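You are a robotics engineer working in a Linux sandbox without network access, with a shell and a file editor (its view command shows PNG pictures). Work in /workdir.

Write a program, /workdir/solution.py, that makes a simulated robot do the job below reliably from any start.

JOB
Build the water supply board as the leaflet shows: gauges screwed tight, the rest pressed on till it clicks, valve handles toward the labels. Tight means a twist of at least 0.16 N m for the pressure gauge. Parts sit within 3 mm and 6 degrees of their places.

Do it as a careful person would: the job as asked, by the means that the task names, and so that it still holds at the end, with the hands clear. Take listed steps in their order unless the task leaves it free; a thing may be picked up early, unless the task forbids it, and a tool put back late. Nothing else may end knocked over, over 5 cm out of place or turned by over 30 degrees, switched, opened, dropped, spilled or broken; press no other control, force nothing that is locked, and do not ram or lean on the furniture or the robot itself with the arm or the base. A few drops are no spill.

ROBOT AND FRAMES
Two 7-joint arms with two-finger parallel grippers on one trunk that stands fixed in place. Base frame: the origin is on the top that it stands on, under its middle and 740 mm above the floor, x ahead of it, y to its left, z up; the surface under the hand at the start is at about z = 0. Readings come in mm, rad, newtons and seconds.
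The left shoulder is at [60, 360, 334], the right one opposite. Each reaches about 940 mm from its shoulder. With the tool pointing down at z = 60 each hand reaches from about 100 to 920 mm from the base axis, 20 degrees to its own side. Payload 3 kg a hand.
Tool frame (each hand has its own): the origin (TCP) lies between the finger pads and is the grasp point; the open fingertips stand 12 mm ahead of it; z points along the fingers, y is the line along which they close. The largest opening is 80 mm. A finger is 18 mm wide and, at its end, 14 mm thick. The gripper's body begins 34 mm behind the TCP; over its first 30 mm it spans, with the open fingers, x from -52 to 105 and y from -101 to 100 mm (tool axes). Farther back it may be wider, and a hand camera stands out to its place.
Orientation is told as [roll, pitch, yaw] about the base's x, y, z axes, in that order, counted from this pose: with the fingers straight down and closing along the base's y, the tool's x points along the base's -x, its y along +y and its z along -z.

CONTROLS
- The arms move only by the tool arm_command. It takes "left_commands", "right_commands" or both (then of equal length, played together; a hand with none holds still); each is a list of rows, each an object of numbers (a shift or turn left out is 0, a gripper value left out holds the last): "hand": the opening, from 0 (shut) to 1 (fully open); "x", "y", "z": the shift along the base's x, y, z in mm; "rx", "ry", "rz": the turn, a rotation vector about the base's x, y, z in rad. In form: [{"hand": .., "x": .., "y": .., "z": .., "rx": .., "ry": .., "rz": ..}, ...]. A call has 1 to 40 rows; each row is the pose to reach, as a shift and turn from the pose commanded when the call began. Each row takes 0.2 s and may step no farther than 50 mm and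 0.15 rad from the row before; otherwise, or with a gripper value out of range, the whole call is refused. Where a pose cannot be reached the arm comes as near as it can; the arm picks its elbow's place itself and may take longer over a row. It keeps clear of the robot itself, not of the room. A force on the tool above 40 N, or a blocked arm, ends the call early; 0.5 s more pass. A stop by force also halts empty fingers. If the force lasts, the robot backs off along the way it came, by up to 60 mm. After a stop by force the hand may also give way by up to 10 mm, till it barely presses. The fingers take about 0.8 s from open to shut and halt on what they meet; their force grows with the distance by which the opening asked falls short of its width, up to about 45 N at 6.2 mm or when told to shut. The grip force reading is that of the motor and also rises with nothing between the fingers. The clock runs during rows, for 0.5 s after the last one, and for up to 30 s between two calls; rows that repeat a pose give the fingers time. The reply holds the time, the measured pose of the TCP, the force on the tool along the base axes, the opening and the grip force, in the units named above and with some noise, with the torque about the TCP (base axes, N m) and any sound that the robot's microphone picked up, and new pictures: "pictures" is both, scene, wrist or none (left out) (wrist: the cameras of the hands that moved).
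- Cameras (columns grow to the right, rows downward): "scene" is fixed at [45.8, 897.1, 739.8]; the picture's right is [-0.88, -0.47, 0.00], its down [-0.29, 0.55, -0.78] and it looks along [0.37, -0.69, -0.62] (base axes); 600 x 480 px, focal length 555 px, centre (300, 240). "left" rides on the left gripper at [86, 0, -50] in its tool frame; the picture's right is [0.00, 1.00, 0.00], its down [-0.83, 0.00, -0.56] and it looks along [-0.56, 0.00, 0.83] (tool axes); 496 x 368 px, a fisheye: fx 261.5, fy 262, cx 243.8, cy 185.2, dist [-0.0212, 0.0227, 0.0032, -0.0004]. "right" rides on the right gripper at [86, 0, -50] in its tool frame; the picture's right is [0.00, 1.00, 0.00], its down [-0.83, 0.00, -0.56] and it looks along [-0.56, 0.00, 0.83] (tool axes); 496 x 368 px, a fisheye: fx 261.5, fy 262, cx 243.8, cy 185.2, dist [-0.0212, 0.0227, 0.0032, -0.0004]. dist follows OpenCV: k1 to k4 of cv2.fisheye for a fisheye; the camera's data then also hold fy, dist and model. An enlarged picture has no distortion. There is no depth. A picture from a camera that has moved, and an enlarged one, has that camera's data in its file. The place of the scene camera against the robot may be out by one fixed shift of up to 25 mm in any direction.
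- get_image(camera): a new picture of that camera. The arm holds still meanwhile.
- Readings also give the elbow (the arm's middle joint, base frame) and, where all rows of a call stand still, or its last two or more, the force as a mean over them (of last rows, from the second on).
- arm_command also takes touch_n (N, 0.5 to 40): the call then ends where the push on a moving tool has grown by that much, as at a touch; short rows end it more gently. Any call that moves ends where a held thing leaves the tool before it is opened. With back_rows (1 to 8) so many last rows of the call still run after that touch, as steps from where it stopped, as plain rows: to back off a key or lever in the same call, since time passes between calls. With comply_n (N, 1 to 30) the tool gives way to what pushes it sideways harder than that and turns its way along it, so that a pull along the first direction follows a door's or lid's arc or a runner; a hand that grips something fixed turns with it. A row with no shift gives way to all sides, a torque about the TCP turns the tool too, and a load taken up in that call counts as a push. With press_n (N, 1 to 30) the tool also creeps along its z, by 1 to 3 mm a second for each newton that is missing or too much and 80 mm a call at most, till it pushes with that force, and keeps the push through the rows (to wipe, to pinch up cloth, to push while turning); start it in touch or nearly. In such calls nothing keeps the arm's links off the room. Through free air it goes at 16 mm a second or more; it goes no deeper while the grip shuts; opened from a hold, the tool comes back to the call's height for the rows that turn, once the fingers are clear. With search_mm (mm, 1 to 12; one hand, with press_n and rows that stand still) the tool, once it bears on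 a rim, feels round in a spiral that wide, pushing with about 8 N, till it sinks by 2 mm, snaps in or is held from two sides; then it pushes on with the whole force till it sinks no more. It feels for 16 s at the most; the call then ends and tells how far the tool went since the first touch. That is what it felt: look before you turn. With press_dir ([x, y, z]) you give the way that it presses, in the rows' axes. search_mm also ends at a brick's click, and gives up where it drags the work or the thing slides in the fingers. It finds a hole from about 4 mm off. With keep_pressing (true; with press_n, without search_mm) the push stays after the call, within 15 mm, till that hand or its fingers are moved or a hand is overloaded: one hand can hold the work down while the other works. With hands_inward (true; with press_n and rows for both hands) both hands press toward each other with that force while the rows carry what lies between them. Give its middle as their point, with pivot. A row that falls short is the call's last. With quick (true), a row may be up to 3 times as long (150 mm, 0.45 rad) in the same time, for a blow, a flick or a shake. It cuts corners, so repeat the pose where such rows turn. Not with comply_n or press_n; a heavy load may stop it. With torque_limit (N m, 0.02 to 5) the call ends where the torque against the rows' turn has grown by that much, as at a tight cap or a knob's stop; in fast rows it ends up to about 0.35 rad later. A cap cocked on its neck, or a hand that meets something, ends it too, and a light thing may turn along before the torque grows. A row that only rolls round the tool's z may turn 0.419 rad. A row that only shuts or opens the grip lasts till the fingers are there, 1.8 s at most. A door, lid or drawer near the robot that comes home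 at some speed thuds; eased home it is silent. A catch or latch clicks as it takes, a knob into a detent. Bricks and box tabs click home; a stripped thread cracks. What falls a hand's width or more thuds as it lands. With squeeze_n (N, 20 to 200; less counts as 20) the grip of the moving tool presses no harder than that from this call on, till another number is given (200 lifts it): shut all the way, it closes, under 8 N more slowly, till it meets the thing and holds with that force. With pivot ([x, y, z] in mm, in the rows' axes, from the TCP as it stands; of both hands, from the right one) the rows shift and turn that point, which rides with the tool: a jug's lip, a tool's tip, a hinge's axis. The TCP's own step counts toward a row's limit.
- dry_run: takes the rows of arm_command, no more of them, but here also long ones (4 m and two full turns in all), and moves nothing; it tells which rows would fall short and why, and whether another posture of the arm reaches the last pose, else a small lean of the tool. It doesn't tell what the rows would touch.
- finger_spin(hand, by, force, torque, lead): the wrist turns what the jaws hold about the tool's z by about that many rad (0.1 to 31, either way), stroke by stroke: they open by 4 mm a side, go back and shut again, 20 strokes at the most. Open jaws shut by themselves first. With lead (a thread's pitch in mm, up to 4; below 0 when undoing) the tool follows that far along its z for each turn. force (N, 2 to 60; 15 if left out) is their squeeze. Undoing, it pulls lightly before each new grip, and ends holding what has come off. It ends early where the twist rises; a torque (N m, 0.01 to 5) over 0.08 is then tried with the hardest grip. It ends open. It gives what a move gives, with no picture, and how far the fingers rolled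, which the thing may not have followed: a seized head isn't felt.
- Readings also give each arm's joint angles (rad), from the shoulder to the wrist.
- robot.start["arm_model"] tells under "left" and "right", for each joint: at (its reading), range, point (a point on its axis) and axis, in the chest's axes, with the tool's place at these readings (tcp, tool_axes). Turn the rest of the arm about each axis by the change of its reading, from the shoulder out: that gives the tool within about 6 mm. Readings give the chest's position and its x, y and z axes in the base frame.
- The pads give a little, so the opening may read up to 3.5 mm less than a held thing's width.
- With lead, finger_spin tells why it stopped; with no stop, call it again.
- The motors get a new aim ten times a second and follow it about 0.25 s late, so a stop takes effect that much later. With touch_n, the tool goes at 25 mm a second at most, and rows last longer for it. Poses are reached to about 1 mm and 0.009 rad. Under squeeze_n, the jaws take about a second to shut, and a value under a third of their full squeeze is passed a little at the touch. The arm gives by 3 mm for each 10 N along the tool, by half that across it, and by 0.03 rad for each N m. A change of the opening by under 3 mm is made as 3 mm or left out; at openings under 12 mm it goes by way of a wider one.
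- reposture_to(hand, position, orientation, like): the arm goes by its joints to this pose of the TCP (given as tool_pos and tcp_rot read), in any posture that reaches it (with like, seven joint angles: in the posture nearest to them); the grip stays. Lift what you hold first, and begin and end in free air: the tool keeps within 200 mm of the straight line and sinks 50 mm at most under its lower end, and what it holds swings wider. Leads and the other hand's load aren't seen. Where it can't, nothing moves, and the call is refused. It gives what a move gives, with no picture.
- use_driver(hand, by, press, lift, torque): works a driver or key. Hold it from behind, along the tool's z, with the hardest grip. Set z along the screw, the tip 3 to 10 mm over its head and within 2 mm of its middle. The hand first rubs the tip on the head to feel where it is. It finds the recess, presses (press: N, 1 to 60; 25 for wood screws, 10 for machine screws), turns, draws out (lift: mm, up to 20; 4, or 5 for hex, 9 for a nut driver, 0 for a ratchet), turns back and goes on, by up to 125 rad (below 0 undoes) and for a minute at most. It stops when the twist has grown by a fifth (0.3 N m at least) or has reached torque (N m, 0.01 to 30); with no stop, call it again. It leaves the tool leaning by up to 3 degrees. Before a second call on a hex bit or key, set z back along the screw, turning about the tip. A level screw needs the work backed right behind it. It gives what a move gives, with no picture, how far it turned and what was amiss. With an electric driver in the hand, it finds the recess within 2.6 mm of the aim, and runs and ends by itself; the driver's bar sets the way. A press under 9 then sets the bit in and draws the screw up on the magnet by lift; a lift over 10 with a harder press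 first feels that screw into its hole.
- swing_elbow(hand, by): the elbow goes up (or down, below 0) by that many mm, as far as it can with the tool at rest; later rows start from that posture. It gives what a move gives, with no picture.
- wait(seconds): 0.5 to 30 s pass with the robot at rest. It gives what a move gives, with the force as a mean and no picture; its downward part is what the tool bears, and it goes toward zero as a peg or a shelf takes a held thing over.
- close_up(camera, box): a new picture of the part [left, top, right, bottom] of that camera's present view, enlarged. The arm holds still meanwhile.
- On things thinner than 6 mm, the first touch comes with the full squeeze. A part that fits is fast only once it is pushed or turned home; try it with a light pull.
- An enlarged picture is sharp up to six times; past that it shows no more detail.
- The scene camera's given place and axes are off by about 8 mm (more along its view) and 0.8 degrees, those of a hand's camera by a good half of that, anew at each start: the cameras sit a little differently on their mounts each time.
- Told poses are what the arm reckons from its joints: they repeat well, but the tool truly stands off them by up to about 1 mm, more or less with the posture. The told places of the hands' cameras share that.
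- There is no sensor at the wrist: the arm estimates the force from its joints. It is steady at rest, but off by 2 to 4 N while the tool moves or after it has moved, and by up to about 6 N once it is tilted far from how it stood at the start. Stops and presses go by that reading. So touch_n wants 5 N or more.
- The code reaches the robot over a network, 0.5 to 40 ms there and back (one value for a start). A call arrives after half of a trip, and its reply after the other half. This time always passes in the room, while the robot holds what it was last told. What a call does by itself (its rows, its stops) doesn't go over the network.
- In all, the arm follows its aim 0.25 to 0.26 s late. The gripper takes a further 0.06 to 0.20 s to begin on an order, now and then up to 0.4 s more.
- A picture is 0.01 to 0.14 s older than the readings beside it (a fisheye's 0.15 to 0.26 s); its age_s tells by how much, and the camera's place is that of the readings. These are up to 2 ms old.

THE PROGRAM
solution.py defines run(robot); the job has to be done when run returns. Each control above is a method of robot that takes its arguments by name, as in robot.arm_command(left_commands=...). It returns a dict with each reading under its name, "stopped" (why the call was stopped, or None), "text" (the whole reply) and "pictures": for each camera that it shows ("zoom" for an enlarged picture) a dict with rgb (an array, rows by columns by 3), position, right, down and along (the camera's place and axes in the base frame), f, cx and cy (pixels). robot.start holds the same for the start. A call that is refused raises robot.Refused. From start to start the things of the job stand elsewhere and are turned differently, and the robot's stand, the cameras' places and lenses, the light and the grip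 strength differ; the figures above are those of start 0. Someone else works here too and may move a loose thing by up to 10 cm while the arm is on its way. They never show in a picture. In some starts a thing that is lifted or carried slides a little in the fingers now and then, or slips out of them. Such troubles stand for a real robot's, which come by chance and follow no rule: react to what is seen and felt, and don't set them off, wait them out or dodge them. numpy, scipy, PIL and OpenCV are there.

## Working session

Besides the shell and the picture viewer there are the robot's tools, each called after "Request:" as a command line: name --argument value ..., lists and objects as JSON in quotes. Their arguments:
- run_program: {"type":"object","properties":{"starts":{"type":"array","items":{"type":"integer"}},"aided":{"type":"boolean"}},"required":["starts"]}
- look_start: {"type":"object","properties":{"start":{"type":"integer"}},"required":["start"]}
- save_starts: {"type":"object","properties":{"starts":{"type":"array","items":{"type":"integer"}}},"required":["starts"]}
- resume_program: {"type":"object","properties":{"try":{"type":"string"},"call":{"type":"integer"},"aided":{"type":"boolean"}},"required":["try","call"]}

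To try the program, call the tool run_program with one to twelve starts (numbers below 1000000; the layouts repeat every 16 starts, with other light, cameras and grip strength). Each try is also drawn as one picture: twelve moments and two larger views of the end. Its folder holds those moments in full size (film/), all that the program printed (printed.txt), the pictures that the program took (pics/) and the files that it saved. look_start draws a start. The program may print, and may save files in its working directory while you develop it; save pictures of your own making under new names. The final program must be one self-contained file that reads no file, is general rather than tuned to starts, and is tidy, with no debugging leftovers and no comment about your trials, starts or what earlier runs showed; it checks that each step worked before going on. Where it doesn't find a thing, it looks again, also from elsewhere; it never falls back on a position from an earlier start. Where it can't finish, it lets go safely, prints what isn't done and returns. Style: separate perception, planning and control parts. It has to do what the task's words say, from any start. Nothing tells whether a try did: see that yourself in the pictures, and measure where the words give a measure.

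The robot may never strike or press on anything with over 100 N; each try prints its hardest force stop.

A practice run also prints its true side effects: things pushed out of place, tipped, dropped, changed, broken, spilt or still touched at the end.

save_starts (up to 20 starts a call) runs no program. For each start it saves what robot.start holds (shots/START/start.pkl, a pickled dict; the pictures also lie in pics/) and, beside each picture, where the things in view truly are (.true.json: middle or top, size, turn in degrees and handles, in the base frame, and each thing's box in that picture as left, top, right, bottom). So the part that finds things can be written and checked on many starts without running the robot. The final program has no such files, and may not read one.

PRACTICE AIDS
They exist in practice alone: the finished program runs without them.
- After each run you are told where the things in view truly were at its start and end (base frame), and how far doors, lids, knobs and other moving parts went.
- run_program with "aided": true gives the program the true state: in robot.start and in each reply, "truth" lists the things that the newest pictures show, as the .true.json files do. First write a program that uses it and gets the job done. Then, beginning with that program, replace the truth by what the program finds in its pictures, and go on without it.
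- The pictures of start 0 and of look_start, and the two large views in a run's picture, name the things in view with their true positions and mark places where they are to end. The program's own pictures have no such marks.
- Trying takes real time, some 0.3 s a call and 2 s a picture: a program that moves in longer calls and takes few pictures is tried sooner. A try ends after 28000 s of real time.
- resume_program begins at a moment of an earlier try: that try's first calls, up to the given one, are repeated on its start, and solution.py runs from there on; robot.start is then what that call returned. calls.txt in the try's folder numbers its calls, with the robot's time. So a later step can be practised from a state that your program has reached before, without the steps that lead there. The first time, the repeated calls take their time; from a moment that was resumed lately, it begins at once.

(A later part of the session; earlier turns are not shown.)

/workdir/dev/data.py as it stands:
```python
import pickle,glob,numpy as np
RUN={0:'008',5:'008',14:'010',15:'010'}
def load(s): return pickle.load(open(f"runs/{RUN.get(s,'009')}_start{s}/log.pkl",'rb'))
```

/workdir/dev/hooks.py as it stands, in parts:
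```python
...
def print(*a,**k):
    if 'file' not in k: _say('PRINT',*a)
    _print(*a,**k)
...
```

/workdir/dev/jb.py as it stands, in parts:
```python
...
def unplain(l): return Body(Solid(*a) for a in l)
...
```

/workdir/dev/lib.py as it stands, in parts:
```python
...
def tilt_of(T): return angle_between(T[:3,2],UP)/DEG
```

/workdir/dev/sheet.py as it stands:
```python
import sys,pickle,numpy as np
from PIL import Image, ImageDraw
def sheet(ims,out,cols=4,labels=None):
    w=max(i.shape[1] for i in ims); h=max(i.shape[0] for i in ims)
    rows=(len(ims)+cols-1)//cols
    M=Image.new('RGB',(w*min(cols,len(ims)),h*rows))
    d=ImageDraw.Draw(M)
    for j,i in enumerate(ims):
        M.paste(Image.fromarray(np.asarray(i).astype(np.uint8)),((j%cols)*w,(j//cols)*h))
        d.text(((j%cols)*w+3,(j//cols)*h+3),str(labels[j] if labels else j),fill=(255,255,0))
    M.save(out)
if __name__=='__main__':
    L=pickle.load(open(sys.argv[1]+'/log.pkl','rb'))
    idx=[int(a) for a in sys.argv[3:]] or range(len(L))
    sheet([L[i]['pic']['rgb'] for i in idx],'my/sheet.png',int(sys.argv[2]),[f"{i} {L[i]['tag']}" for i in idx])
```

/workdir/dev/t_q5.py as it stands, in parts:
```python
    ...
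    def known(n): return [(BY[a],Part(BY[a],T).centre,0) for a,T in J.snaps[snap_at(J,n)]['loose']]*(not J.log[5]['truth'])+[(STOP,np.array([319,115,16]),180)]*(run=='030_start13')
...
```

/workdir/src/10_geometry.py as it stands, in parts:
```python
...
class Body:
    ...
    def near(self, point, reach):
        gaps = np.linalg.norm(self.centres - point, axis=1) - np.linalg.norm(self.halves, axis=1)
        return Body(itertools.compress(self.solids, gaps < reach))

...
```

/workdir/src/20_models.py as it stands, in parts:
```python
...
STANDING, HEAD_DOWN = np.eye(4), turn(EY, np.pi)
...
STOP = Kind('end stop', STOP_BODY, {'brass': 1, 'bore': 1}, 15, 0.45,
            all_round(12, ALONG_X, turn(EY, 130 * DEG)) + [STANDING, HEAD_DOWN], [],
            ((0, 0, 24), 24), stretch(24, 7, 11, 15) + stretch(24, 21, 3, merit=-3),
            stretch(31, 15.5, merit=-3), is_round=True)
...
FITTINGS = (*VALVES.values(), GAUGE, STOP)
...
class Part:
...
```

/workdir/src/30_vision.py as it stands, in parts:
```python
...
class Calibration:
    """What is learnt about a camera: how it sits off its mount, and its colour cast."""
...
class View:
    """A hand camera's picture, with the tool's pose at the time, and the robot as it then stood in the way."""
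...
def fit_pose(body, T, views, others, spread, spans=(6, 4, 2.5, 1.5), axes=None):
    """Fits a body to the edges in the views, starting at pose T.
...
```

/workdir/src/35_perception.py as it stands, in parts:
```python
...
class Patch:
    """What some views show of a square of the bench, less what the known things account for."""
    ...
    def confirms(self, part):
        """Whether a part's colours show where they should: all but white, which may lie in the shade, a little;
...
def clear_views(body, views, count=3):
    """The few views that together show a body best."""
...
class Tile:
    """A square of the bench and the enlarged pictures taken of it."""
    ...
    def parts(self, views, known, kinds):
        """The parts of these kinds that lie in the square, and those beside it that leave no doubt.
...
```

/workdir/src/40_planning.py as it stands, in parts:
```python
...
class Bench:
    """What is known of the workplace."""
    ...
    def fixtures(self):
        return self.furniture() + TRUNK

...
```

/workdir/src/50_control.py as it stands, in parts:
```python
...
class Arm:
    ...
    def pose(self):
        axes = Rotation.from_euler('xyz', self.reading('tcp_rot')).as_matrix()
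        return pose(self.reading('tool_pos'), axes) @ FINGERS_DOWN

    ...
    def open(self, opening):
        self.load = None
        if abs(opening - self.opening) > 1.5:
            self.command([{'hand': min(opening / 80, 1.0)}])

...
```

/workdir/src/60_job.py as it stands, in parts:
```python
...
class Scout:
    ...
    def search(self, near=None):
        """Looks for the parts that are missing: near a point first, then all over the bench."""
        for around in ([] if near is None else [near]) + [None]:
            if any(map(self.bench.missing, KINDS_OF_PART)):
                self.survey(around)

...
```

```bash
cd /workdir; cat dev/t_a2.py; cat dev/t_a1.py; cat dev/hooks.py; cat dev/cases.py; cat dev/t_r1.py; ls runs/*/snaps.pkl | wc -l; ls runs/*/snaps.pkl
```

```text
# head-down stops: cases for the detector
import sys; exec(open('/workdir/dev/cases.py').read())
def pack(v): return (dict(rgb=v.rgb,f=v.focal[0],fy=v.focal[1],cx=v.middle[0]+.5,cy=v.middle[1]+.5,dist=v.lens,model='fisheye' if v.lens is not None else ''),v.tool,v.calibration.offset,v.calibration.cast,[(s.colour,s.corners,s.frame,s.half,s.is_round) for s in v.cover.solids])
out=[]
for run in sys.argv[2:]:
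    J=Job(run); groups=[]
    for k,S in enumerate(J.surveys):
        ix=[i for _,t in S['tiles'] for i in t]
        for kind,c,t in truths(J,ix):
            if kind is STOP and t>160 and c[2]<36:
                centre,own=min(S['tiles'],key=lambda e:np.abs(e[0]-c)[:2].max())
                if np.abs(centre-c)[:2].max()<110: groups.append(('survey',J.log[ix[0]]['n'],c,centre,105,own,ix))
    for n,kind,c0,ix in examines(J):
        for k,c,t in truths(J,ix):
            if k is STOP and t>160 and c[2]<36 and kind in FITTINGS and np.abs(c-c0)[:2].max()<kind.radius+40: groups.append(('examine',n,c,c0,kind.radius+45,ix,ix))
    for what,n,c,centre,half,own,ix in groups:
        bench=J.bench(snap_at(J,n)); bench.loose=[]
        if run.startswith('040'): bench.fitted={p:Part(p.kind,bench.seat(p)) for p in PLACES[:2]}
        V={i:v for i,v in zip(ix,views_of(J,ix,bench)) if i in own or v.shows(c)}
        out.append(dict(run=run,what=what,n=n,c=c,centre=centre,half=half,own=own,V={i:pack(v) for i,v in V.items()},board=bench.board,known=[(s.colour,s.corners,s.frame,s.half,s.is_round) for s in bench.things().solids]))
    print(run,len(groups),flush=True); del J
pickle.dump(out,open(sys.argv[1],'wb'))
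__name__='x'; exec(open('/workdir/dev/t_z9.py').read())
ims=[]
for name in sys.argv[1:]:
    D,B,V=load_job(name); got=[]
    for i,e in enumerate(D['log']):
        for t in e['truth'] or []:
            if t['name']=='brass end stop' and t['tilt']>165 and t['centre'][2]<36:
                c=np.array(t['centre'],float); v=V(i,Bench(B).furniture())
                if v.shows(c,25) and not v.hides(c[None])[0] and v.grain(c)<0.8 and (c-v.eye)@v.frame[:3,2]>130: got.append((i,c))
    print(name,len(got))
    for i,c in got[::max(1,len(got)//8)][:8]:
        v=V(i); T=pose(c)@HEAD_DOWN@pose(-STOP.middle)
        a=overlay(v,[],(c,32),190,gamma=1); b=overlay(v,[STOP_BODY.moved(T)],(c,32),190); cv2.putText(a,f'{i} g{v.grain(c):.2f} e{np.degrees(np.arcsin(unit(v.eye-c)[2])):.0f}',(3,13),0,0.45,(255,255,0),1); ims.append(np.vstack([a,b]))
while len(ims)%8: ims.append(ims[0]*0)
cv2.imwrite('/workdir/my/a1.png',np.vstack([np.hstack(ims[i:i+8]) for i in range(0,len(ims),8)])[...,::-1])


# ---- development hooks ----
import pickle as _pk, time as _tm, functools as _ft, traceback as _tb
np.set_printoptions(precision=1,suppress=True,linewidth=200)
_LOG=[]; _CALLS=[]; _FITS=[]; _T0=_tm.time(); _S={'t':0,'n':0,'truth':None,'depth':0}
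_F=open('log.txt','w')
_KINDS={'hot ball valve':VALVES['red'],'cold ball valve':VALVES['blue'],'brass end stop':STOP,'pressure gauge':GAUGE,'hot water header':HEADERS['red'],'cold water header':HEADERS['blue']}
def _say(*a): print('%4d %5.0f %5.0f'%(_S['n'],_S['t'],_tm.time()-_T0),' '*_S['depth'],*a,file=_F,flush=True)
_print=print
def print(*a,**k):
    if 'file' not in k: _say('PRINT',*a)
    _print(*a,**k)
_call=Rig.call
def _logged(self,control,**a):
    class R:
        Refused=self.robot.Refused
    robot=self.robot
    def f(**a):
        try: r=getattr(robot,control)(**a)
        except robot.Refused as e:
            _CALLS.append((_S['n'],control,a,None)); _say('[refused]',control,str(e)[:200],np.round(a.get('like',[]),2).tolist()); raise
        _S['n']+=1; _CALLS.append((_S['n'],control,a,{k:v for k,v in r.items() if k not in('pictures','text','truth')}))
        _S['t']=r.get('time_s',_S['t'])
        if control in('get_image','close_up'):
            pic=list(r['pictures'].values())[0]; _S['truth']=r.get('truth')
            _LOG.append(dict(pic=pic,cam=a['camera'],tag=control,n=_S['n'],state={k:v for k,v in {**self.readings,**r}.items() if k.startswith(('left_','right_'))},truth=r.get('truth')))
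            pic['index']=len(_LOG)-1
        else:
            odd=[f'{k}: {str(v)[:130]}' for k,v in r.items() if 'short' in k or 'reach' in k or k=='heard' or (k=='stopped' and v)]
            if control=='finger_spin' or 'search_mm' in a: odd.append(' | '.join(l for l in r['text'].split('\n') if not l.startswith(('left_','right_','chest','time')))[:400])
            if odd: _say('[%s]'%control,*odd)
        return r
    setattr(R,control,staticmethod(f)); self.robot=R
    try: return _call(self,control,**a)
    finally: self.robot=robot
Rig.call=_logged
_vinit=View.__init__
def _vi(self,picture,*a,**k):
    _vinit(self,picture,*a,**k); self.index=picture.get('index')
View.__init__=_vi
def _tilt(T): return angle_between(T[:3,2],UP)/DEG
def _vs_truth(p):
    ts=[t for t in _S['truth'] or [] if _KINDS.get(t['name']) is p.kind]
    if not ts: return ''
    t=min(ts,key=lambda t:np.linalg.norm(p.centre-t['centre']))
    return f"err{p.centre-t['centre']} tilt {_tilt(p.pose):.0f}/{t['tilt']}"+(f" turn {t.get('yaw')}" if p.kind in VALVES.values() and t['tilt']<20 else '')
def _d(x):
    if isinstance(x,Part): return f'<{x.kind.name} {x.centre.round().astype(int).tolist()} t{_tilt(x.pose):.0f}>'
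    if isinstance(x,Arm): return x.hand
    if isinstance(x,(Place,Kind)): return x.name
    if isinstance(x,Grasp): return f"{'UP' if x.upright else 'side'} w{x.width:.0f}+{x.spare:.0f} at{x.local[:3,3]} m{x.merit:.1f}"+(' SKEW' if x.skew else '')
    if isinstance(x,np.ndarray): return str(x[:3,3])+f't{min(_tilt(x),180-_tilt(x)):.0f}' if x.shape==(4,4) else str(x) if x.size<8 else ''
    if isinstance(x,(float,np.floating)): return f'{x:.2f}'
    if isinstance(x,tuple): return '('+' '.join(map(_d,x))+')'
    if isinstance(x,list) and x and isinstance(x[0],float): return str(np.array(x))
    if isinstance(x,(str,int,bool,np.bool_)) or x is None: return str(x)
    return ''
def _trace(cls,name,after=None,enter=True):
    f=getattr(cls,name)
    @_ft.wraps(f)
    def g(self,*a,**k):
        head=' '.join(filter(None,[name,_d(self),*map(_d,a),*[f'{n}={_d(v)}' for n,v in k.items()]]))
        if enter: _say(head)
        _S['depth']+=1
        try: r=f(self,*a,**k)
        except Setback as e:
            _S['depth']-=1
            if not hasattr(e,'told'): e.told=True; _say(head,'!!',e)
            raise
        _S['depth']-=1
        if after or not enter: _say('=' if enter else head+' =',_d(r),after(self,r,*a) if after else '')
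        return r
    setattr(cls,name,g)
def _state(arm,*a): return f"at {arm.pose[:3,3]} F{arm.reading('force')} w{arm.opening:.1f}"
for _n in ('take','feel','press','shove','ease','screw','shut','twist','let_go'): _trace(Arm,_n,_state,False)
for _n in ('fetch','pick_up','hand_over','put_down','make_room','clear_board'): _trace(Handler,_n)
for _n in ('fit','set_on','push_home','screw_in','straighten','come_back'): _trace(Fitter,_n)
_trace(Scout,'get_bearings',lambda s,r:f'{s.bench.board[:3,3]} {heading(s.bench.board[:3,0])/DEG:.2f}')
_trace(Scout,'survey',lambda s,r,*a:' '.join(map(_d,s.bench.loose)))
_trace(Scout,'examine',lambda s,r,*a:_vs_truth(r)+f' c{r.certainty:.2f}')
_trace(Scout,'recheck',lambda s,r,arm,p:_vs_truth(p)+' '+_S['fit'],False)
_trace(Scout,'check_grip',lambda s,r,arm,*a:_d(arm.grasp)+' '+_vs_truth(arm.part)+' '+_S['fit'],False)
_trace(Scout,'sight_seat',lambda s,r,arm,pl:f"off{(r-s.bench.seat(pl))[:3,3]} "+_S['fit'],False)
_trace(Scout,'inspect',lambda s,r,arm,pl:_vs_truth(Part(pl.kind,r[0]))+('' if r[1] is None else ' askew %.1f high %.1f #%d'%(difference(*r)[1][2]/DEG,difference(*r)[0][2],len(_FITS))),False)
_swing=Arm.swing
def _sw(self,a,b):
    r=_swing(self,a,b)
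    if not r and _CALLS[-1][3] is not None: _say('swing left its line',self.hand,self.joints,a,b)
    return r
Arm.swing=_sw
_travel=Arm.travel
def _tr(self,space,goal):
    r=_travel(self,space,goal)
    if not r: _say('travel failed',self.hand,self.joints,goal)
    return r
Arm.travel=_tr
_fit_pose=fit_pose
def fit_pose(body,T,views,others,spread,*a,**k):
    import sys
    r=_fit_pose(body,T,views,others,spread,*a,**k); who=sys._getframe(1).f_code.co_name
    who="inspect" if who=="find_seated" else who
    if who in("recheck","find_seat","inspect"): _note(who,body,T,views,others,r)
    return r
_fit_held=fit_held
def fit_held(part,tool,views,others,*a,**k):
    r=_fit_held(part,tool,views,others,*a,**k); _note('held',part.kind.body,part.pose,views,others,r,tool=tool); return r
def _plain(b): return [(s.colour,s.corners,s.frame,s.half,s.is_round) for s in b.solids]
def _note(who,body,T,views,others,r,**more):
    c=body.centres.mean(0); rot=difference(T,r[0])[1]/DEG
    _S['fit']=f'#{len(_FITS)} s{r[1]:.2f} d{carry(r[0],c)-carry(T,c)} r{rot}'
    _FITS.append(dict(who=who,body=_plain(body),T=T,T1=r[0],score=r[1],others=_plain(others),views=[(v.index,v.calibration.offset.copy(),v.calibration.cast,_plain(v.cover)) for v in views],**more))
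_interpret=Scout.interpret
def _int(self,tiles,*a):
    _SURVEYS.append(dict(board=self.bench.board,tiles=[(t.centre,[v.index for v in t.views]) for t in tiles],cal={h:(x.calibration.offset,x.calibration.cast) for h,x in self.crew.arms.items()}))
    return _interpret(self,tiles,*a)
_SURVEYS=[]; Scout.interpret=_int
_fit=Fitter.fit
def _snap(self,place):
    b=self.bench
    _SNAPS.append(dict(n=_S['n'],place=PLACES.index(place),board=b.board,peg=_plain(b.pegboard),loose=[(p.kind.name,p.pose) for p in b.loose],fitted={PLACES.index(k):p.pose for k,p in b.fitted.items()},done=[PLACES.index(p) for p in self.done],cal={h:(x.calibration.offset,x.calibration.cast) for h,x in self.crew.arms.items()}))
    _pk.dump(_SNAPS,open('snaps.pkl','wb'))
    return _fit(self,place)
_SNAPS=[]; Fitter.fit=_snap
_run=run
def run(robot):
    try: _run(robot)
    except Exception: _say(_tb.format_exc()); raise
    finally:
        for e in _LOG: e['pic']=dict(e['pic'],rgb=cv2.imencode('.png',np.ascontiguousarray(e['pic']['rgb']))[1])
        _pk.dump(dict(log=_LOG,calls=_CALLS,fits=_FITS,surveys=_SURVEYS),open('job.pkl','wb'))
_trace(Scout,'review',lambda s,r,*a:' '.join(p.name for p in r))
_trace(Arm,'glide',_state,False)
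_trace(Fitter,'refasten')
_press=Arm.press
def _pr(self,*a,**k):
    _press(self,*a,**k); _say('   q',np.round(self.joints,2).tolist(),'lock %.2f'%locking(self.joints))
Arm.press=_pr
exec(open('/workdir/dev/jb.py').read())
import re
BY={k.name:k for k in KINDS_OF_PART}
def truths(J,ix):
    out=[]
    for i in ix:
        for t in J.log[i]['truth'] or []:
            if t['name'] in KINDS and not any(o[0] is KINDS[t['name']] and np.linalg.norm(o[1]-t['centre'])<6 for o in out): out.append((KINDS[t['name']],np.array(t['centre']),t['tilt']))
    return out
def snap_at(J,n): return max([k for k,s in enumerate(J.snaps) if s['n']<=n] or [0])
def views_of(J,ix,bench):
    V=[J.view(i) for i in ix]
    for v in V: v.cover=v.cover+bench.furniture()
    return V
def examines(J):
    L=open(J.dir+'/log.txt').read().split('\n')
    for a,l in enumerate(L):
        m=re.match(r' *(\d+) .* examine <(.*) (\[.*\]) t(\d+)> \w+$',l)
        if m:
            end=next(int(x.split()[0]) for x in L[a+1:] if re.search(r' = <|examine .* !!',x)); n=int(m[1])
            ix=[i for i,e in enumerate(J.log) if n<e['n']<=end]
            if ix: yield n,BY[m[2]],np.array(eval(m[3]),float),ix
class FakeCrew: pass
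def run_survey(J,k):
    S=J.surveys[k]; ix=[i for _,t in S['tiles'] for i in t]; n=J.log[ix[0]]['n']; bench=J.bench(snap_at(J,n))
    whole=len(S['tiles'])>12; bench.loose=[] if k==0 else [p for p in bench.loose if p.kind in FITTINGS]
    if k==0: bench.fitted={}; bench.pegboard=NOTHING
    V=dict(zip(ix,views_of(J,ix,bench))); tiles=[]
    half=105 if np.abs(S['tiles'][0][0]-S['tiles'][1][0]).max()>190 else 85
    for c,t in S['tiles']: T=Tile(c,half,bench.fixtures()); T.views=[V[i] for i in t]; tiles.append(T)
    crew=FakeCrew(); crew.bench=bench; Scout(crew).interpret(tiles,whole); return bench,ix
def run_examine(J,n,kind,c,ix):
    bench=J.bench(snap_at(J,n)); tile=Tile(c,kind.radius+45,bench.fixtures()); tile.views=views_of(J,ix,bench)
    kinds=FITTINGS if kind in FITTINGS else [kind]; tr=truths(J,ix)
    bench.loose=[p for p in bench.loose if not (p.kind in kinds and tile.holds(p.centre)) and not (p.kind is kind and kind not in FITTINGS)]
    return tile,tile.parts(tile.views,bench.things(),kinds),kinds
# perception regression: surveys and examines against the truth
import sys; exec(open('/workdir/dev/cases.py').read())
def dd(p): return '%s %s t%.0f c%.2f'%(p.kind.name,p.centre.round().astype(int).tolist(),tilt_of(p.pose),p.certainty)
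for run in sys.argv[1:]:
    J=Job(run); t0=time.time(); ix=[i for _,t in J.surveys[0]['tiles'] for i in t]; tr=truths(J,ix)
    bench,_=run_survey(J,0)
    if not tr: print(run,'no truth',[dd(p) for p in bench.loose],flush=True); continue
    print(run,'survey %.0fs'%(time.time()-t0),'MISSED',[(k.name,c.round().tolist(),t) for k,c,t in tr if not any(p.kind is k and np.linalg.norm(p.centre-c)<10 for p in bench.loose)],
      'FALSE',[dd(p) for p in bench.loose if not any(p.kind is k and np.linalg.norm(p.centre-c)<10 for k,c,t in tr)],flush=True)
    seen=[]
    for n,kind,c,ix in examines(J):
        if sum(np.linalg.norm(c-o)<5 for o in seen)>1: continue
        seen.append(c); tr=truths(J,ix); tile,found,kinds=run_examine(J,n,kind,c,ix)
        miss=[(k.name,x.round().tolist(),t) for k,x,t in tr if k in kinds and tile.holds(x,-5) and x[2]<55 and not any(p.kind is k and np.linalg.norm(p.centre-x)<5 for p in found)]
        false=[dd(p) for p in found if not any(p.kind is k and np.linalg.norm(p.centre-x)<5 for k,x,t in tr)]
        if miss or false: print('   examine',n,kind.name,c,'MISSED',miss,'FALSE',false,flush=True)
104
runs/026_start4/snaps.pkl
runs/029_start1/snaps.pkl
runs/029_start3/snaps.pkl
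runs/029_start5/snaps.pkl
runs/030_start0/snaps.pkl
runs/030_start10/snaps.pkl
runs/030_start11/snaps.pkl
runs/030_start12/snaps.pkl
runs/030_start13/snaps.pkl
runs/030_start14/snaps.pkl
runs/030_start15/snaps.pkl
runs/030_start2/snaps.pkl
runs/030_start6/snaps.pkl
runs/030_start7/snaps.pkl
runs/030_start8/snaps.pkl
runs/030_start9/snaps.pkl
runs/031_start0/snaps.pkl
runs/031_start12/snaps.pkl
runs/031_start13/snaps.pkl
runs/031_start15/snaps.pkl
runs/031_start17/snaps.pkl
runs/031_start18/snaps.pkl
runs/031_start19/snaps.pkl
runs/031_start20/snaps.pkl
runs/031_start21/snaps.pkl
runs/031_start24/snaps.pkl
runs/031_start25/snaps.pkl
runs/031_start27/snaps.pkl
runs/032_start25/snaps.pkl
runs/032_start27/snaps.pkl
runs/032_start32/snaps.pkl
runs/032_start33/snaps.pkl
runs/032_start34/snaps.pkl
runs/032_start37/snaps.pkl
runs/032_start39/snaps.pkl
runs/032_start40/snaps.pkl
runs/032_start42/snaps.pkl
runs/032_start44/snaps.pkl
runs/032_start45/snaps.pkl
runs/032_start46/snaps.pkl
runs/033_start40/snaps.pkl
runs/033_start46/snaps.pkl
runs/033_start48/snaps.pkl
runs/033_start49/snaps.pkl
runs/033_start50/snaps.pkl
runs/033_start51/snaps.pkl
runs/033_start52/snaps.pkl
runs/033_start53/snaps.pkl
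runs/033_start54/snaps.pkl
runs/033_start55/snaps.pkl
runs/033_start56/snaps.pkl
runs/033_start57/snaps.pkl
runs/034_start58/snaps.pkl
runs/034_start59/snaps.pkl
runs/034_start60/snaps.pkl
runs/034_start61/snaps.pkl
runs/034_start62/snaps.pkl
runs/034_start63/snaps.pkl
runs/034_start64/snaps.pkl
runs/034_start65/snaps.pkl
runs/034_start66/snaps.pkl
runs/034_start67/snaps.pkl
runs/034_start68/snaps.pkl
runs/034_start70/snaps.pkl
runs/036_start64/snaps.pkl
runs/036_start66/snaps.pkl
runs/036_start69/snaps.pkl
runs/036_start70/snaps.pkl
runs/036_start71/snaps.pkl
runs/036_start72/snaps.pkl
runs/036_start73/snaps.pkl
runs/036_start74/snaps.pkl
runs/036_start75/snaps.pkl
runs/036_start76/snaps.pkl
runs/036_start77/snaps.pkl
runs/036_start78/snaps.pkl
runs/037_start40/snaps.pkl
runs/037_start45/snaps.pkl
runs/037_start46/snaps.pkl
runs/037_start48/snaps.pkl
runs/037_start56/snaps.pkl
runs/037_start59/snaps.pkl
runs/037_start62/snaps.pkl
runs/037_start63/snaps.pkl
runs/037_start72/snaps.pkl
runs/037_start73/snaps.pkl
runs/037_start77/snaps.pkl
runs/037_start79/snaps.pkl
runs/038_start80/snaps.pkl
runs/038_start82/snaps.pkl
runs/038_start83/snaps.pkl
runs/038_start84/snaps.pkl
runs/038_start85/snaps.pkl
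runs/038_start87/snaps.pkl
runs/038_start88/snaps.pkl
runs/038_start89/snaps.pkl
runs/038_start90/snaps.pkl
runs/038_start91/snaps.pkl
runs/038_start93/snaps.pkl
runs/038_start95/snaps.pkl
runs/040_start81/snaps.pkl
runs/040_start86/snaps.pkl
runs/040_start92/snaps.pkl
runs/040_start94/snaps.pkl
```

```bash
cd /workdir; export OMP_NUM_THREADS=1 OPENBLAS_NUM_THREADS=1; cat dev/jb.py; ls -la runs/*/job.pkl | awk '{print $5/1e6, $9}' | tr '\n' ';'
```

```text
exec(open('/workdir/dev/lib.py').read())
class Job:
    def __init__(s,run):
        s.dir=sorted(glob.glob(f'/workdir/runs/{run}*'))[-1]; D=pickle.load(open(s.dir+'/job.pkl','rb')); s.log,s.fits,s.surveys,s.calls=D['log'],D['fits'],D['surveys'],D.get('calls')
        s.snaps=pickle.load(open(s.dir+'/snaps.pkl','rb')); s.cal={h:Calibration(*map(np.copy,s.snaps[0]['cal'][h])) for h in HANDS}; s.board=s.snaps[0]['board']
    def view(s,i,cover=None,cal=None):
        e=s.log[i]; pic=dict(e['pic'],rgb=cv2.imdecode(e['pic']['rgb'],1))
        v=View(pic,s.tool(i),(cal or s.cal)[e['cam']],cover_of(e['state'])+TRUNK if cover is None else cover); v.index=i; v.cam=e['cam']; return v
    def tool(s,i,h=None):
        e=s.log[i]; st=e['state']; h=h or e['cam']
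        return pose(st[h+'_tool_pos'],Rotation.from_euler('xyz',st[h+'_tcp_rot']).as_matrix())@FINGERS_DOWN
    def fit(s,k):
        f=s.fits[k]; return dict(f,body=unplain(f['body']),others=unplain(f['others']),views=[s.view(v[0],unplain(v[3])) for v in f['views']])
    def show(s,k,size=400,T=None,half=None):
        f=s.fit(k); b=f['body'].moved(f['T1'] if T is None else T); c=b.corners(); 
        return [overlay(v,[b],((c.min(0)+c.max(0))/2,half or 0.75*np.ptp(c,axis=0).max()),size,f['others']) for v in f['views']]
    def bench(s,k):
        n=s.snaps[k]; b=Bench(n['board']); b.pegboard=unplain(n['peg']); by={x.name:x for x in KINDS_OF_PART}
        b.loose=[Part(by[a],T) for a,T in n['loose']]; b.fitted={PLACES[i]:Part(PLACES[i].kind,T) for i,T in n['fitted'].items()}; return b
def unplain(l): return Body(Solid(*a) for a in l)
def recal(J):
    for c in J.cal.values(): c.offset=np.zeros(6)
    n=[i for i,e in enumerate(J.log) if e['tag']=='close_up'][:16]
    J.board,sc=calibrate(J.board,[J.view(i) for i in n]); return J.board
def kind_of(f):
    return next(k for k in KINDS_OF_PART if len(k.body.solids)==len(f['body'].solids) and all(a.colour==b.colour for a,b in zip(k.body.solids,f['body'].solids)))
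def truth_for(J,i,p):
    ts=[t for t in J.log[i]['truth'] or [] if KINDS.get(t['name']) is p.kind]
    return min(ts,key=lambda t:np.linalg.norm(p.centre-t['centre'])) if ts else None
0.603464 runs/027_start4/job.pkl;0.648599 runs/028_start4/job.pkl;59.1201 runs/030_start0/job.pkl;63.9172 runs/030_start10/job.pkl;76.7406 runs/030_start11/job.pkl;228.764 runs/030_start12/job.pkl;180.461 runs/030_start13/job.pkl;71.0495 runs/030_start14/job.pkl;84.7996 runs/030_start15/job.pkl;86.0207 runs/030_start2/job.pkl;58.632 runs/030_start6/job.pkl;72.1527 runs/030_start7/job.pkl;65.872 runs/030_start8/job.pkl;69.8661 runs/030_start9/job.pkl;68.558 runs/031_start0/job.pkl;72.3828 runs/031_start12/job.pkl;69.4717 runs/031_start13/job.pkl;72.071 runs/031_start15/job.pkl;70.9979 runs/031_start17/job.pkl;69.8109 runs/031_start18/job.pkl;72.9393 runs/031_start19/job.pkl;75.8195 runs/031_start20/job.pkl;71.1736 runs/031_start21/job.pkl;76.3277 runs/031_start24/job.pkl;81.2815 runs/031_start25/job.pkl;81.92 runs/031_start27/job.pkl;72.7565 runs/032_start25/job.pkl;73.8333 runs/032_start27/job.pkl;74.3403 runs/032_start32/job.pkl;70.8883 runs/032_start33/job.pkl;72.6363 runs/032_start34/job.pkl;85.4665 runs/032_start37/job.pkl;62.1758 runs/032_start39/job.pkl;221.19 runs/032_start40/job.pkl;70.693 runs/032_start42/job.pkl;61.013 runs/032_start44/job.pkl;67.3633 runs/032_start45/job.pkl;312.821 runs/032_start46/job.pkl;97.3074 runs/033_start40/job.pkl;87.7901 runs/033_start46/job.pkl;69.6451 runs/033_start48/job.pkl;75.0608 runs/033_start49/job.pkl;66.6666 runs/033_start50/job.pkl;98.7184 runs/033_start51/job.pkl;64.2725 runs/033_start52/job.pkl;79.9611 runs/033_start53/job.pkl;72.7998 runs/033_start54/job.pkl;78.2549 runs/033_start55/job.pkl;71.6993 runs/033_start56/job.pkl;77.0687 runs/033_start57/job.pkl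;94.7843 runs/034_start58/job.pkl;86.718 runs/034_start59/job.pkl;77.4441 runs/034_start60/job.pkl;69.0839 runs/034_start61/job.pkl;72.4501 runs/034_start62/job.pkl;70.0167 runs/034_start63/job.pkl;195.816 runs/034_start64/job.pkl;72.9852 runs/034_start65/job.pkl;207.258 runs/034_start66/job.pkl;73.3254 runs/034_start67/job.pkl;85.5158 runs/034_start68/job.pkl;86.338 runs/034_start70/job.pkl;74.9916 runs/036_start64/job.pkl;83.2528 runs/036_start66/job.pkl;83.7902 runs/036_start69/job.pkl;75.0425 runs/036_start70/job.pkl;78.2533 runs/036_start71/job.pkl;73.1747 runs/036_start72/job.pkl;78.3919 runs/036_start73/job.pkl;82.6793 runs/036_start74/job.pkl;77.3925 runs/036_start75/job.pkl;77.3507 runs/036_start76/job.pkl;72.6001 runs/036_start77/job.pkl;73.1225 runs/036_start78/job.pkl;99.9357 runs/037_start40/job.pkl;83.7892 runs/037_start45/job.pkl;85.2689 runs/037_start46/job.pkl;75.4901 runs/037_start48/job.pkl;98.3436 runs/037_start56/job.pkl;120.244 runs/037_start59/job.pkl;107.311 runs/037_start62/job.pkl;69.5213 runs/037_start63/job.pkl;72.9604 runs/037_start72/job.pkl;83.1626 runs/037_start73/job.pkl;87.584 runs/037_start77/job.pkl;64.4084 runs/037_start79/job.pkl;69.8818 runs/038_start80/job.pkl;94.0923 runs/038_start82/job.pkl;100.536 runs/038_start83/job.pkl;70.2786 runs/038_start84/job.pkl;72.8818 runs/038_start85/job.pkl;79.1927 runs/038_start87/job.pkl;78.0481 runs/038_start88/job.pkl;77.9067 runs/038_start89/job.pkl;85.1587 runs/038_start90/job.pkl;83.5678 runs/038_start91/job.pkl;74.4233 runs/038_start93/job.pkl;100.194 runs/038_start95/job.pkl;116.01 runs/040_start81/job.pkl;186.999 runs/040_start86/job.pkl;219.663 runs/040_start92/job.pkl;104.282 runs/040_start94/job.pkl;
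```

```bash
cd /workdir; cat src/50_control.py
```

```text
# ======================================================================================================
# Control
# ======================================================================================================

MOST_ROWS = 40


class Setback(Exception):
    """A step didn't go as planned. where is the spot that needs another look, if there is one."""

    def __init__(self, message, where=None):
        super().__init__(message)
        self.where = where


class Refusal(Setback):
    """The robot refused a call."""


class Rig:
    """The robot, its latest readings, and how many parts it has heard click home and not pop out again."""

    def __init__(self, robot):
        self.robot, self.readings, self.catches, self.arms = robot, dict(robot.start), 0, {}
        self.arms = {hand: Arm(self, hand) for hand in HANDS}

    def call(self, control, **arguments):
        try:
            reply = getattr(self.robot, control)(**arguments)
        except self.robot.Refused as refusal:
            raise Refusal(f'{control} was refused: {refusal}') from refusal
        self.readings.update(reply)
        heard = str(reply.get('heard'))
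        self.catches += heard.count('snap') + heard.count('click') - heard.count('pop')
        for arm in self.arms.values():
            arm.check_hold(str(reply.get('stopped')))
        return reply

    def body(self):
        return sum((arm_body(arm.hand, arm.joints) + hand_body(arm.opening).moved(arm.pose)
                    for arm in self.arms.values()), TRUNK)


class Arm:
    """One arm with its hand and camera, and the kind of part that it holds, by which grasp."""

    def __init__(self, rig, hand):
        self.rig, self.hand = rig, hand
        self.load, self.grasp = None, None
        self.trail, self.way = [], None
        self.calibration, self.chance = Calibration(), np.random.default_rng(0)
        self.lens = View(rig.call('get_image', camera=hand)['pictures'][hand], np.eye(4), self.calibration)

    def reading(self, name):
        return np.array(self.rig.readings[f'{self.hand}_{name}'], float)

    @property
    def pose(self):
        axes = Rotation.from_euler('xyz', self.reading('tcp_rot')).as_matrix()
        return pose(self.reading('tool_pos'), axes) @ FINGERS_DOWN

    @property
    def joints(self):
        return self.reading('joint angles')

    @property
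    def opening(self):
        return float(self.reading('grip_width'))

    @property
    def part(self):
        return Part(self.load, self.pose @ inverse(self.grasp.local))

    def picture(self, scenery=NOTHING):
        reply = self.rig.call('get_image', camera=self.hand)
        return View(reply['pictures'][self.hand], self.pose, self.calibration, self.rig.body() + scenery)

    def sight(self, scenery=NOTHING):
        """The camera as it now stands, without a new picture."""
        self.lens.tool, self.lens.cover = self.pose, self.rig.body() + scenery
        self.lens.update()
        return self.lens

    def close_up(self, centre, half, scenery=NOTHING):
        """A picture of all within half of a point, enlarged unless that fills the view."""
        middle = self.sight().project(centre).clip(20, self.lens.size - 20)
        radius = self.lens.focal[0] * np.arctan(half / np.linalg.norm(centre - self.lens.eye))
        if radius > 175:
            return self.picture(scenery)
        box = np.r_[(middle - radius).clip(0, None), np.minimum(middle + radius, self.lens.size)]
        reply = self.rig.call('close_up', camera=self.hand, box=[int(round(edge)) for edge in box])
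        return View(reply['pictures']['zoom'], self.pose, self.calibration, self.rig.body() + scenery)

    def check_hold(self, stopped):
        if self.load and (self.opening < 3 or f'({self.hand} hand): the held thing left' in stopped):
            lost, self.load = self.part, None
            raise Setback(f'the {lost.kind.name} slipped out of the {self.hand} hand', lost.centre)

    def command(self, rows, **options):
        return self.rig.call('arm_command', **{f'{self.hand}_commands': rows}, **options)

    def rows(self, path, step):
        """Rows that lead the tool straight through the poses, at most step apart."""
        start, rows = self.pose, []
        for a, b in zip([start, *path], path):
            move, rotation = difference(a, b)
            count = int(max(np.linalg.norm(move), 200 * np.linalg.norm(rotation)) / step) + 1
            for share in np.arange(1, count + 1) / count:
                T = pose(share * move + a[:3, 3]) @ turn(rotation, share) @ pose(axes=a[:3, :3])
                values = np.concatenate(difference(start, T)).tolist()
                rows.append(dict(zip(('x', 'y', 'z', 'rx', 'ry', 'rz'), values)))
        return rows

    def can_follow(self, path):
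        reply = self.rig.call('dry_run', **{f'{self.hand}_commands': self.rows(path, 30)})
        return not any('fall short' in key for key in reply)

    def short_of(self, T):
        return np.linalg.norm(T[:3, 3] - self.pose[:3, 3])

    def move(self, *path, step=20):
        """Goes straight through the poses in free air. A jolt as it lifts off something doesn't end that."""
        for _ in range(4):
            start, rows = self.pose, self.rows(path, step)
            stopped = self.command(rows + rows[-1:])['stopped']
            if stopped and rows[0]['z'] > 1 and self.short_of(start) < 4:
                continue
            if stopped and 'force' in stopped and rows[-1]['z'] < 1:
                raise Setback(f'the {self.hand} hand ran into something')
            if stopped or self.short_of(path[-1]) < 1.5:
                break
            path = path[-1:]
        if self.short_of(path[-1]) > 8:
            raise Setback(f'the {self.hand} hand was held up')

    def feel(self, T, force=8):
        """Goes slowly toward a pose, till it touches something. Returns how far it stopped short."""
        self.command(self.rows([T], max(2.5, self.short_of(T) / 36)), touch_n=force)
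        return self.short_of(T)

    def rise_to(self, height):
        self.move(shift(z=height - self.pose[2, 3]) @ self.pose)

    def leave(self):
        """Goes back up the way by which it came down."""
        if self.way:
            entry, over, _ = self.way.poses
            lifted = above(self.pose, max(0.0, over[2, 3] - self.pose[2, 3]))
            self.move(lifted, pose(entry[:3, 3], lifted[:3, :3]))
            self.way = None

    def travel(self, space, goal):
        """Goes by its joints to a posture. Returns whether it got there."""
        for attempt in range(4):
            route = space.route(self.joints, goal, self.chance, direct=attempt == 0)
            if route is None:
                return False
            for start, end in zip([self.joints, *route], route):
                self.trail.append(self.joints)
                if not self.swing(start, end):
                    break
            else:
                return True
        return False

    def step_back(self):
        """Retraces its last swing. Returns whether there was one."""
        return bool(self.trail) and self.swing(self.joints, self.trail.pop())

    def swing(self, start, end):
        """Goes from one posture to another in short steps. Returns whether it could keep to that line."""
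        line = np.linspace(start, end, int(np.abs(end - start).max() / 0.8) + 2)
        for last, posture in zip(line, line[1:]):
            if np.ptp(ball_centres(self.hand, np.array([self.joints, last])), axis=0).max() > 55:
                return False
            T = tool_pose(self.hand, posture)
            try:
                reply = self.rig.call('reposture_to', hand=self.hand, position=T[:3, 3].tolist(),
                                      orientation=roll_pitch_yaw(T @ FINGERS_DOWN).tolist(), like=posture.tolist())
            except Refusal:
                if not self.glide(tool_pose(self.hand, np.linspace(last, posture, 6)[1:])):
                    return False
            else:
                if reply['stopped'] and self.short_of(T) > 10:
                    raise Setback(f'the {self.hand} arm was stopped: {reply["stopped"]}')
        return True

    def glide(self, poses):
        """Leads the tool through the poses with the elbow left to the robot, if it can. Returns whether it did."""
        path = list(poses)
        if len(self.rows(path, 29)) >= MOST_ROWS or not self.can_follow(path):
            return False
        self.move(*path, step=29)
        return True

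    def open(self, opening):
        self.load = None
        if abs(opening - self.opening) > 1.5:
            self.command([{'hand': min(opening / 80, 1.0)}])

    def shut(self):
        """Shuts the fingers with their whole force."""
        self.command([{'hand': 0.0}] * 2)

    def take(self, part, grasp):
        """Feels its way to a part, and grips it."""
        T = grasp.tool(part)
        if self.feel(T) > 2.5:
            raise Setback(f'the {self.hand} hand touched something on its way to the {part.kind.name}', part.centre)
        self.shut()
        width = self.opening
        if not grasp.admits(width):
            self.open(grasp.opening)
            raise Setback(f'the {self.hand} hand shut to {width:.0f} mm on the {part.kind.name}', part.centre)
        if abs(width - grasp.width) > 3.5:
            grasp = replace(grasp, local=inverse(part.pose) @ T, width=width, upright=False)
        self.load, self.grasp = part.kind, replace(grasp, skew=0.0, spare=12.0)

    def let_go(self):
        """Lowers what it holds till that bears on something, lets go and rises clear."""
        start = self.pose
        self.feel(shift(z=-start[2, 3]) @ start, 10)
        self.open(self.grasp.opening)
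        self.move(pose(start[:3, 3], self.pose[:3, :3]))

    def press(self, force, seconds, **options):
        """Presses straight down."""
        self.command([{'z': 0.0}] * int(seconds / 0.2), press_n=force, press_dir=[0, 0, -1], **options)

    def shove(self, depth):
        """Adds a short push to a press, for what takes more than a steady press may give."""
        self.command([{'z': -depth}, {'z': -depth}, {'z': 3.0}])

    def ease(self):
        """Takes the push off what the tool bears on."""
        for _ in range(3):
            push = self.reading('force')[2]
            if push < 6:
                return
            self.command([{'z': 0.3 * (push - 2)}])

    def screw(self, angle, torque):
        """Screws what stands between the fingers in, or out. Returns how far it turned, and whether it got tight."""
        self.load, turned = None, 0.0
        for _ in range(4):
            reply = self.rig.call('finger_spin', hand=self.hand, by=angle - turned, force=20, torque=torque,
                                  lead=np.copysign(GAUGE_PITCH, angle))
            turned += np.copysign(float(reply.get('fingers rolled', 0)), angle)
            if reply['stopped'] or abs(turned) > abs(angle) - 0.2:
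                break
        return turned, 'rose to the torque' in reply['text']

    def twist(self, angle, torque):
        """Turns slowly about the vertical, unless that takes more than the torque."""
        T = self.pose
        T[:3] = np.c_[turn(UP, angle)[:3, :3] @ T[:3, :3], T[:3, 3]]
        self.command(self.rows([T], 4), torque_limit=torque)
```

```bash
cd /workdir; export OMP_NUM_THREADS=1 OPENBLAS_NUM_THREADS=1; cat dev/lib.py | head -40; (time python dev/t_a2.py my/hd1.pkl 040_start86 040_start92 040_start81 040_start94) 2>&1 | tail; grep -l "t18[0-9]\|tilt [0-9]*/18\|tilt [0-9]*/17" runs/03[1-8]*/log.txt | tr '\n' ' '
```

```text
import glob,sys,pickle,time
sys.path.insert(0,'/workdir/dev')
for _f in sorted(glob.glob('/workdir/src/*.py')): exec(compile(open(_f).read(),_f,'exec'))
from data import load
from sheet import sheet
np.set_printoptions(precision=2,suppress=True,linewidth=160)
def overlay(view,bodies,crop=None,size=400,others=None,gamma=.75,edges=True):
    """crop=(centre,half) in mm"""
    if crop is None: lo=np.zeros(2); k=size/view.size.max()
    else:
        r=crop[1]/view.grain(crop[0]); lo=view.project(np.array(crop[0],float))-r; k=size/(2*r)
    im=cv2.warpAffine(view.rgb,np.array([[k,0,-lo[0]*k],[0,k,-lo[1]*k]]),(size,size),flags=cv2.INTER_CUBIC)
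    im=np.ascontiguousarray((255*(im/255.)**gamma).astype(np.uint8))
    for b in bodies:
        try: P=outline_points(b,others or NOTHING,view,max(.5,4*view.grain(b.centres.mean(0))/k))[0]
        except ValueError: continue
        for u,v in (view.project(P)-lo)*k: cv2.circle(im,(int(u*16),int(v*16)),12,(0,255,0),-1,shift=4)
    return im
KINDS={'hot ball valve':VALVES['red'],'cold ball valve':VALVES['blue'],'brass end stop':STOP,'pressure gauge':GAUGE,'hot water header':HEADERS['red'],'cold water header':HEADERS['blue']}
def cover_of(state):
    b=NOTHING
    for h in HANDS:
        q=np.array(state[h+'_joint angles']); T=pose(state[h+'_tool_pos'],Rotation.from_euler('xyz',state[h+'_tcp_rot']).as_matrix())@FINGERS_DOWN
        b=b+arm_body(h,q)+hand_body(state[h+'_grip_width']).moved(T)
    return b
def tool_of(e):
    st,h=e['state'],e['cam']; return pose(st[h+'_tool_pos'],Rotation.from_euler('xyz',st[h+'_tcp_rot']).as_matrix())@FINGERS_DOWN
def tilt_of(T): return angle_between(T[:3,2],UP)/DEG
040_start86 9
040_start92 10
040_start81 7
040_start94 0

real	0m10.972s
user	0m10.064s
sys	0m0.620s
runs/031_start13/log.txt runs/031_start27/log.txt runs/032_start37/log.txt runs/032_start45/log.txt runs/033_start49/log.txt runs/034_start58/log.txt runs/034_start60/log.txt runs/034_start61/log.txt runs/034_start70/log.txt runs/036_start77/log.txt runs/037_start45/log.txt runs/037_start73/log.txt runs/037_start77/log.txt runs/038_start83/log.txt runs/038_start88/log.txt runs/038_start90/log.txt runs/038_start93/log.txt runs/038_start95/log.txt 
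```

```bash
cd /workdir; export OMP_NUM_THREADS=1 OPENBLAS_NUM_THREADS=1; 
A=$(ls -d runs/03[1-4]_start* | xargs -n1 basename | while read r; do [ -f runs/$r/snaps.pkl ] && [ -f runs/$r/job.pkl ] && echo $r; done)
B=$(ls -d runs/03[6-8]_start* | xargs -n1 basename | while read r; do [ -f runs/$r/snaps.pkl ] && [ -f runs/$r/job.pkl ] && echo $r; done)
sed -i 's|s.dir=sorted(glob.glob(f./workdir/runs/{run}\*.))\[-1\]|s.dir=f"/workdir/runs/{run}" if glob.glob(f"/workdir/runs/{run}") else sorted(glob.glob(f"/workdir/runs/{run}*"))[-1]|' dev/jb.py; grep -n "s.dir=" dev/jb.py | cut -c1-200
(python dev/t_a2.py my/hd2.pkl $A > my/hd2.txt 2>&1 &  python dev/t_a2.py my/hd3.pkl $B > my/hd3.txt 2>&1; wait); grep -v " 0$" my/hd2.txt my/hd3.txt; ls -la my/hd*.pkl
```

```text
4:        s.dir=f"/workdir/runs/{run}" if glob.glob(f"/workdir/runs/{run}") else sorted(glob.glob(f"/workdir/runs/{run}*"))[-1]; D=pickle.load(open(s.dir+'/job.pkl','rb')); s.log,s.fits,s.surveys,s.ca
my/hd2.txt:034_start58 3
my/hd3.txt:038_start83 2
-rw-r--r-- 1 agent agent 132653716 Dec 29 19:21 my/hd1.pkl
-rw-r--r-- 1 agent agent  13699330 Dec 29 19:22 my/hd2.pkl
-rw-r--r-- 1 agent agent   6523172 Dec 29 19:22 my/hd3.pkl
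```

```bash
cd /workdir; export OMP_NUM_THREADS=1 OPENBLAS_NUM_THREADS=1; cat > dev/t_a3.py <<'E'
import sys; exec(open('/workdir/dev/cases.py').read())
def unpack(p):
    pic,tool,off,cast,cov=p; return View(pic,tool,Calibration(off,cast),unplain(cov))
def cases():
    for f in ('hd1','hd2','hd3'):
        for C in pickle.load(open(f'/workdir/my/{f}.pkl','rb')):
            C['V']={i:unpack(p) for i,p in C['V'].items()}; C['known']=unplain(C['known']); C['fix']=Bench(C['board']).fixtures(); yield C
if __name__=='__main__':
  ok=0;n=0
  for k,C in enumerate(cases()):
    c=C['c']; V=C['V']; known=C['known']; tile=Tile(np.array(C['centre'],float),C['half'],C['fix']); tile.views=[V[i] for i in C['own']]
    views=list(V.values())
    found=tile.parts(views,known,FITTINGS)
    hit=[p for p in found if np.linalg.norm(p.centre-c)<8]
    patch=Patch(c,32,2.5,tile.views[:4],known); sc,T=patch.search(STOP,STOP.rests)[0]; sh=patch.search(STOP,[HEAD_DOWN])[0][0]
    rough=Part(STOP,pose(c)@HEAD_DOWN@pose(-STOP.middle)); best=clear_views(rough.body,views,3)
    cert=fit_pose(STOP.body,rough.pose,best,known.near(c,50),(6,6,3,.001,.001,.3))[1] if best else 0
    p2=Patch(c,1.2*STOP.radius+10,1.2,best,known); r=p2.search(STOP,STOP.rests)
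    rank=[i for i,(s,T) in enumerate(r) if tilt_of(T)>170][0]
    n+=1; ok+=any(p.kind is STOP and tilt_of(p.pose)>170 for p in hit)
    print(k,C['run'],C['what'],C['n'],c.round(),'|',['%s t%.0f c%.2f'%(p.kind.name,tilt_of(p.pose),p.certainty) for p in hit],'score %.0f hd %.0f cert %.2f fine %.0f rank %d (%.0f) conf %s'%(sc,sh,cert,r[0][0],rank,r[rank][0],p2.confirms(Part(STOP,rough.pose,cert))),flush=True)
  print(ok,n)
E
python dev/t_a3.py
```

```text
0 040_start86 survey 608 [464.  10.  16.] | ['end stop t180 c0.53'] score 67 hd 67 cert 0.53 fine 162 rank 0 (162) conf True
1 040_start86 survey 737 [464.  10.  16.] | ['end stop t180 c0.51'] score 79 hd 79 cert 0.52 fine 106 rank 0 (106) conf True
2 040_start86 survey 1007 [141.   4.  16.] | [] score 40 hd 40 cert 0.44 fine 88 rank 0 (88) conf False
3 040_start86 survey 1263 [141.   4.  16.] | ['end stop t177 c0.50'] score 50 hd 50 cert 0.49 fine 114 rank 0 (114) conf True
4 040_start86 survey 1548 [141.   4.  16.] | [] score 40 hd 40 cert 0.39 fine 80 rank 0 (80) conf False
5 040_start86 survey 1788 [141.   4.  16.] | [] score 42 hd 42 cert 0.46 fine 83 rank 0 (83) conf False
6 040_start86 survey 2037 [141.   4.  16.] | ['end stop t180 c0.50'] score 47 hd 47 cert 0.51 fine 117 rank 0 (117) conf True
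7 040_start86 examine 777 [464.  10.  16.] | ['end stop t180 c0.56'] score 95 hd 95 cert 0.56 fine 135 rank 0 (135) conf True
8 040_start86 examine 808 [141.   4.  16.] | ['end stop t175 c0.59'] score 135 hd 135 cert 0.60 fine 194 rank 0 (194) conf True
9 040_start92 survey 1151 [469.  49.  16.] | [] score 34 hd 27 cert 0.46 fine 116 rank 0 (116) conf False
10 040_start92 survey 1295 [469.  49.  16.] | ['end stop t180 c0.46'] score 92 hd 50 cert 0.46 fine 130 rank 0 (130) conf False
11 040_start92 survey 1334 [469.  49.  16.] | [] score 129 hd 129 cert 0.45 fine 129 rank 0 (129) conf False
12 040_start92 survey 1496 [469.  49.  16.] | ['end stop t173 c0.55'] score 54 hd 54 cert 0.50 fine 107 rank 0 (107) conf True
13 040_start92 survey 1794 [ 543. -283.   16.] | [] score 0 hd 0 cert 0.38 fine 63 rank 0 (63) conf False
14 040_start92 survey 2056 [ 543. -283.   16.] | [] score 106 hd 106 cert 0.46 fine 97 rank 0 (97) conf False
15 040_start92 examine 1323 [469.  49.  16.] | [] score 66 hd 66 cert 0.46 fine 110 rank 0 (110) conf False
16 040_start92 examine 1547 [469.  49.  16.] | ['end stop t180 c0.55'] score 70 hd 70 cert 0.49 fine 112 rank 0 (112) conf True
17 040_start92 examine 1582 [ 543. -283.   16.] | ['end stop t180 c0.50'] score 85 hd 85 cert 0.50 fine 121 rank 0 (121) conf True
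18 040_start92 examine 2109 [ 543. -283.   16.] | [] score 230 hd 176 cert 0.31 fine 252 rank 9 (190) conf False
19 040_start81 survey 441 [ 493. -267.   16.] | [] score 54 hd 54 cert 0.30 fine 78 rank 0 (78) conf False
20 040_start81 survey 568 [ 493. -267.   16.] | [] score 96 hd 96 cert 0.44 fine 153 rank 0 (153) conf True
21 040_start81 survey 736 [ 493. -267.   16.] | [] score 54 hd 54 cert 0.47 fine 82 rank 0 (82) conf False
22 040_start81 survey 851 [ 493. -267.   16.] | [] score 38 hd 38 cert 0.52 fine 120 rank 0 (120) conf True
23 040_start81 survey 1027 [ 493. -267.   16.] | ['end stop t180 c0.52'] score 92 hd 92 cert 0.52 fine 140 rank 0 (140) conf True
24 040_start81 examine 1047 [ 493. -267.   16.] | [] score 24 hd 24 cert 0.46 fine 45 rank 0 (45) conf False
25 040_start81 examine 1240 [ 493. -267.   16.] | ['end stop t180 c0.60'] score 148 hd 148 cert 0.60 fine 201 rank 0 (201) conf True
26 034_start58 survey 420 [302. 131.  25.] | ['end stop t180 c0.83'] score 152 hd 152 cert 0.83 fine 153 rank 0 (153) conf True
27 034_start58 survey 509 [302. 131.  25.] | ['end stop t180 c0.83'] score 63 hd 63 cert 0.83 fine 156 rank 0 (156) conf True
28 034_start58 examine 525 [302. 131.  25.] | ['end stop t180 c0.92'] score 135 hd 135 cert 0.92 fine 174 rank 0 (174) conf True
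29 038_start83 survey 628 [337. 239.  25.] | ['end stop t180 c0.76'] score 105 hd 105 cert 0.75 fine 171 rank 0 (171) conf True
30 038_start83 examine 639 [337. 239.  25.] | ['end stop t180 c0.93'] score 195 hd 195 cert 0.94 fine 228 rank 0 (228) conf True
17 31
```

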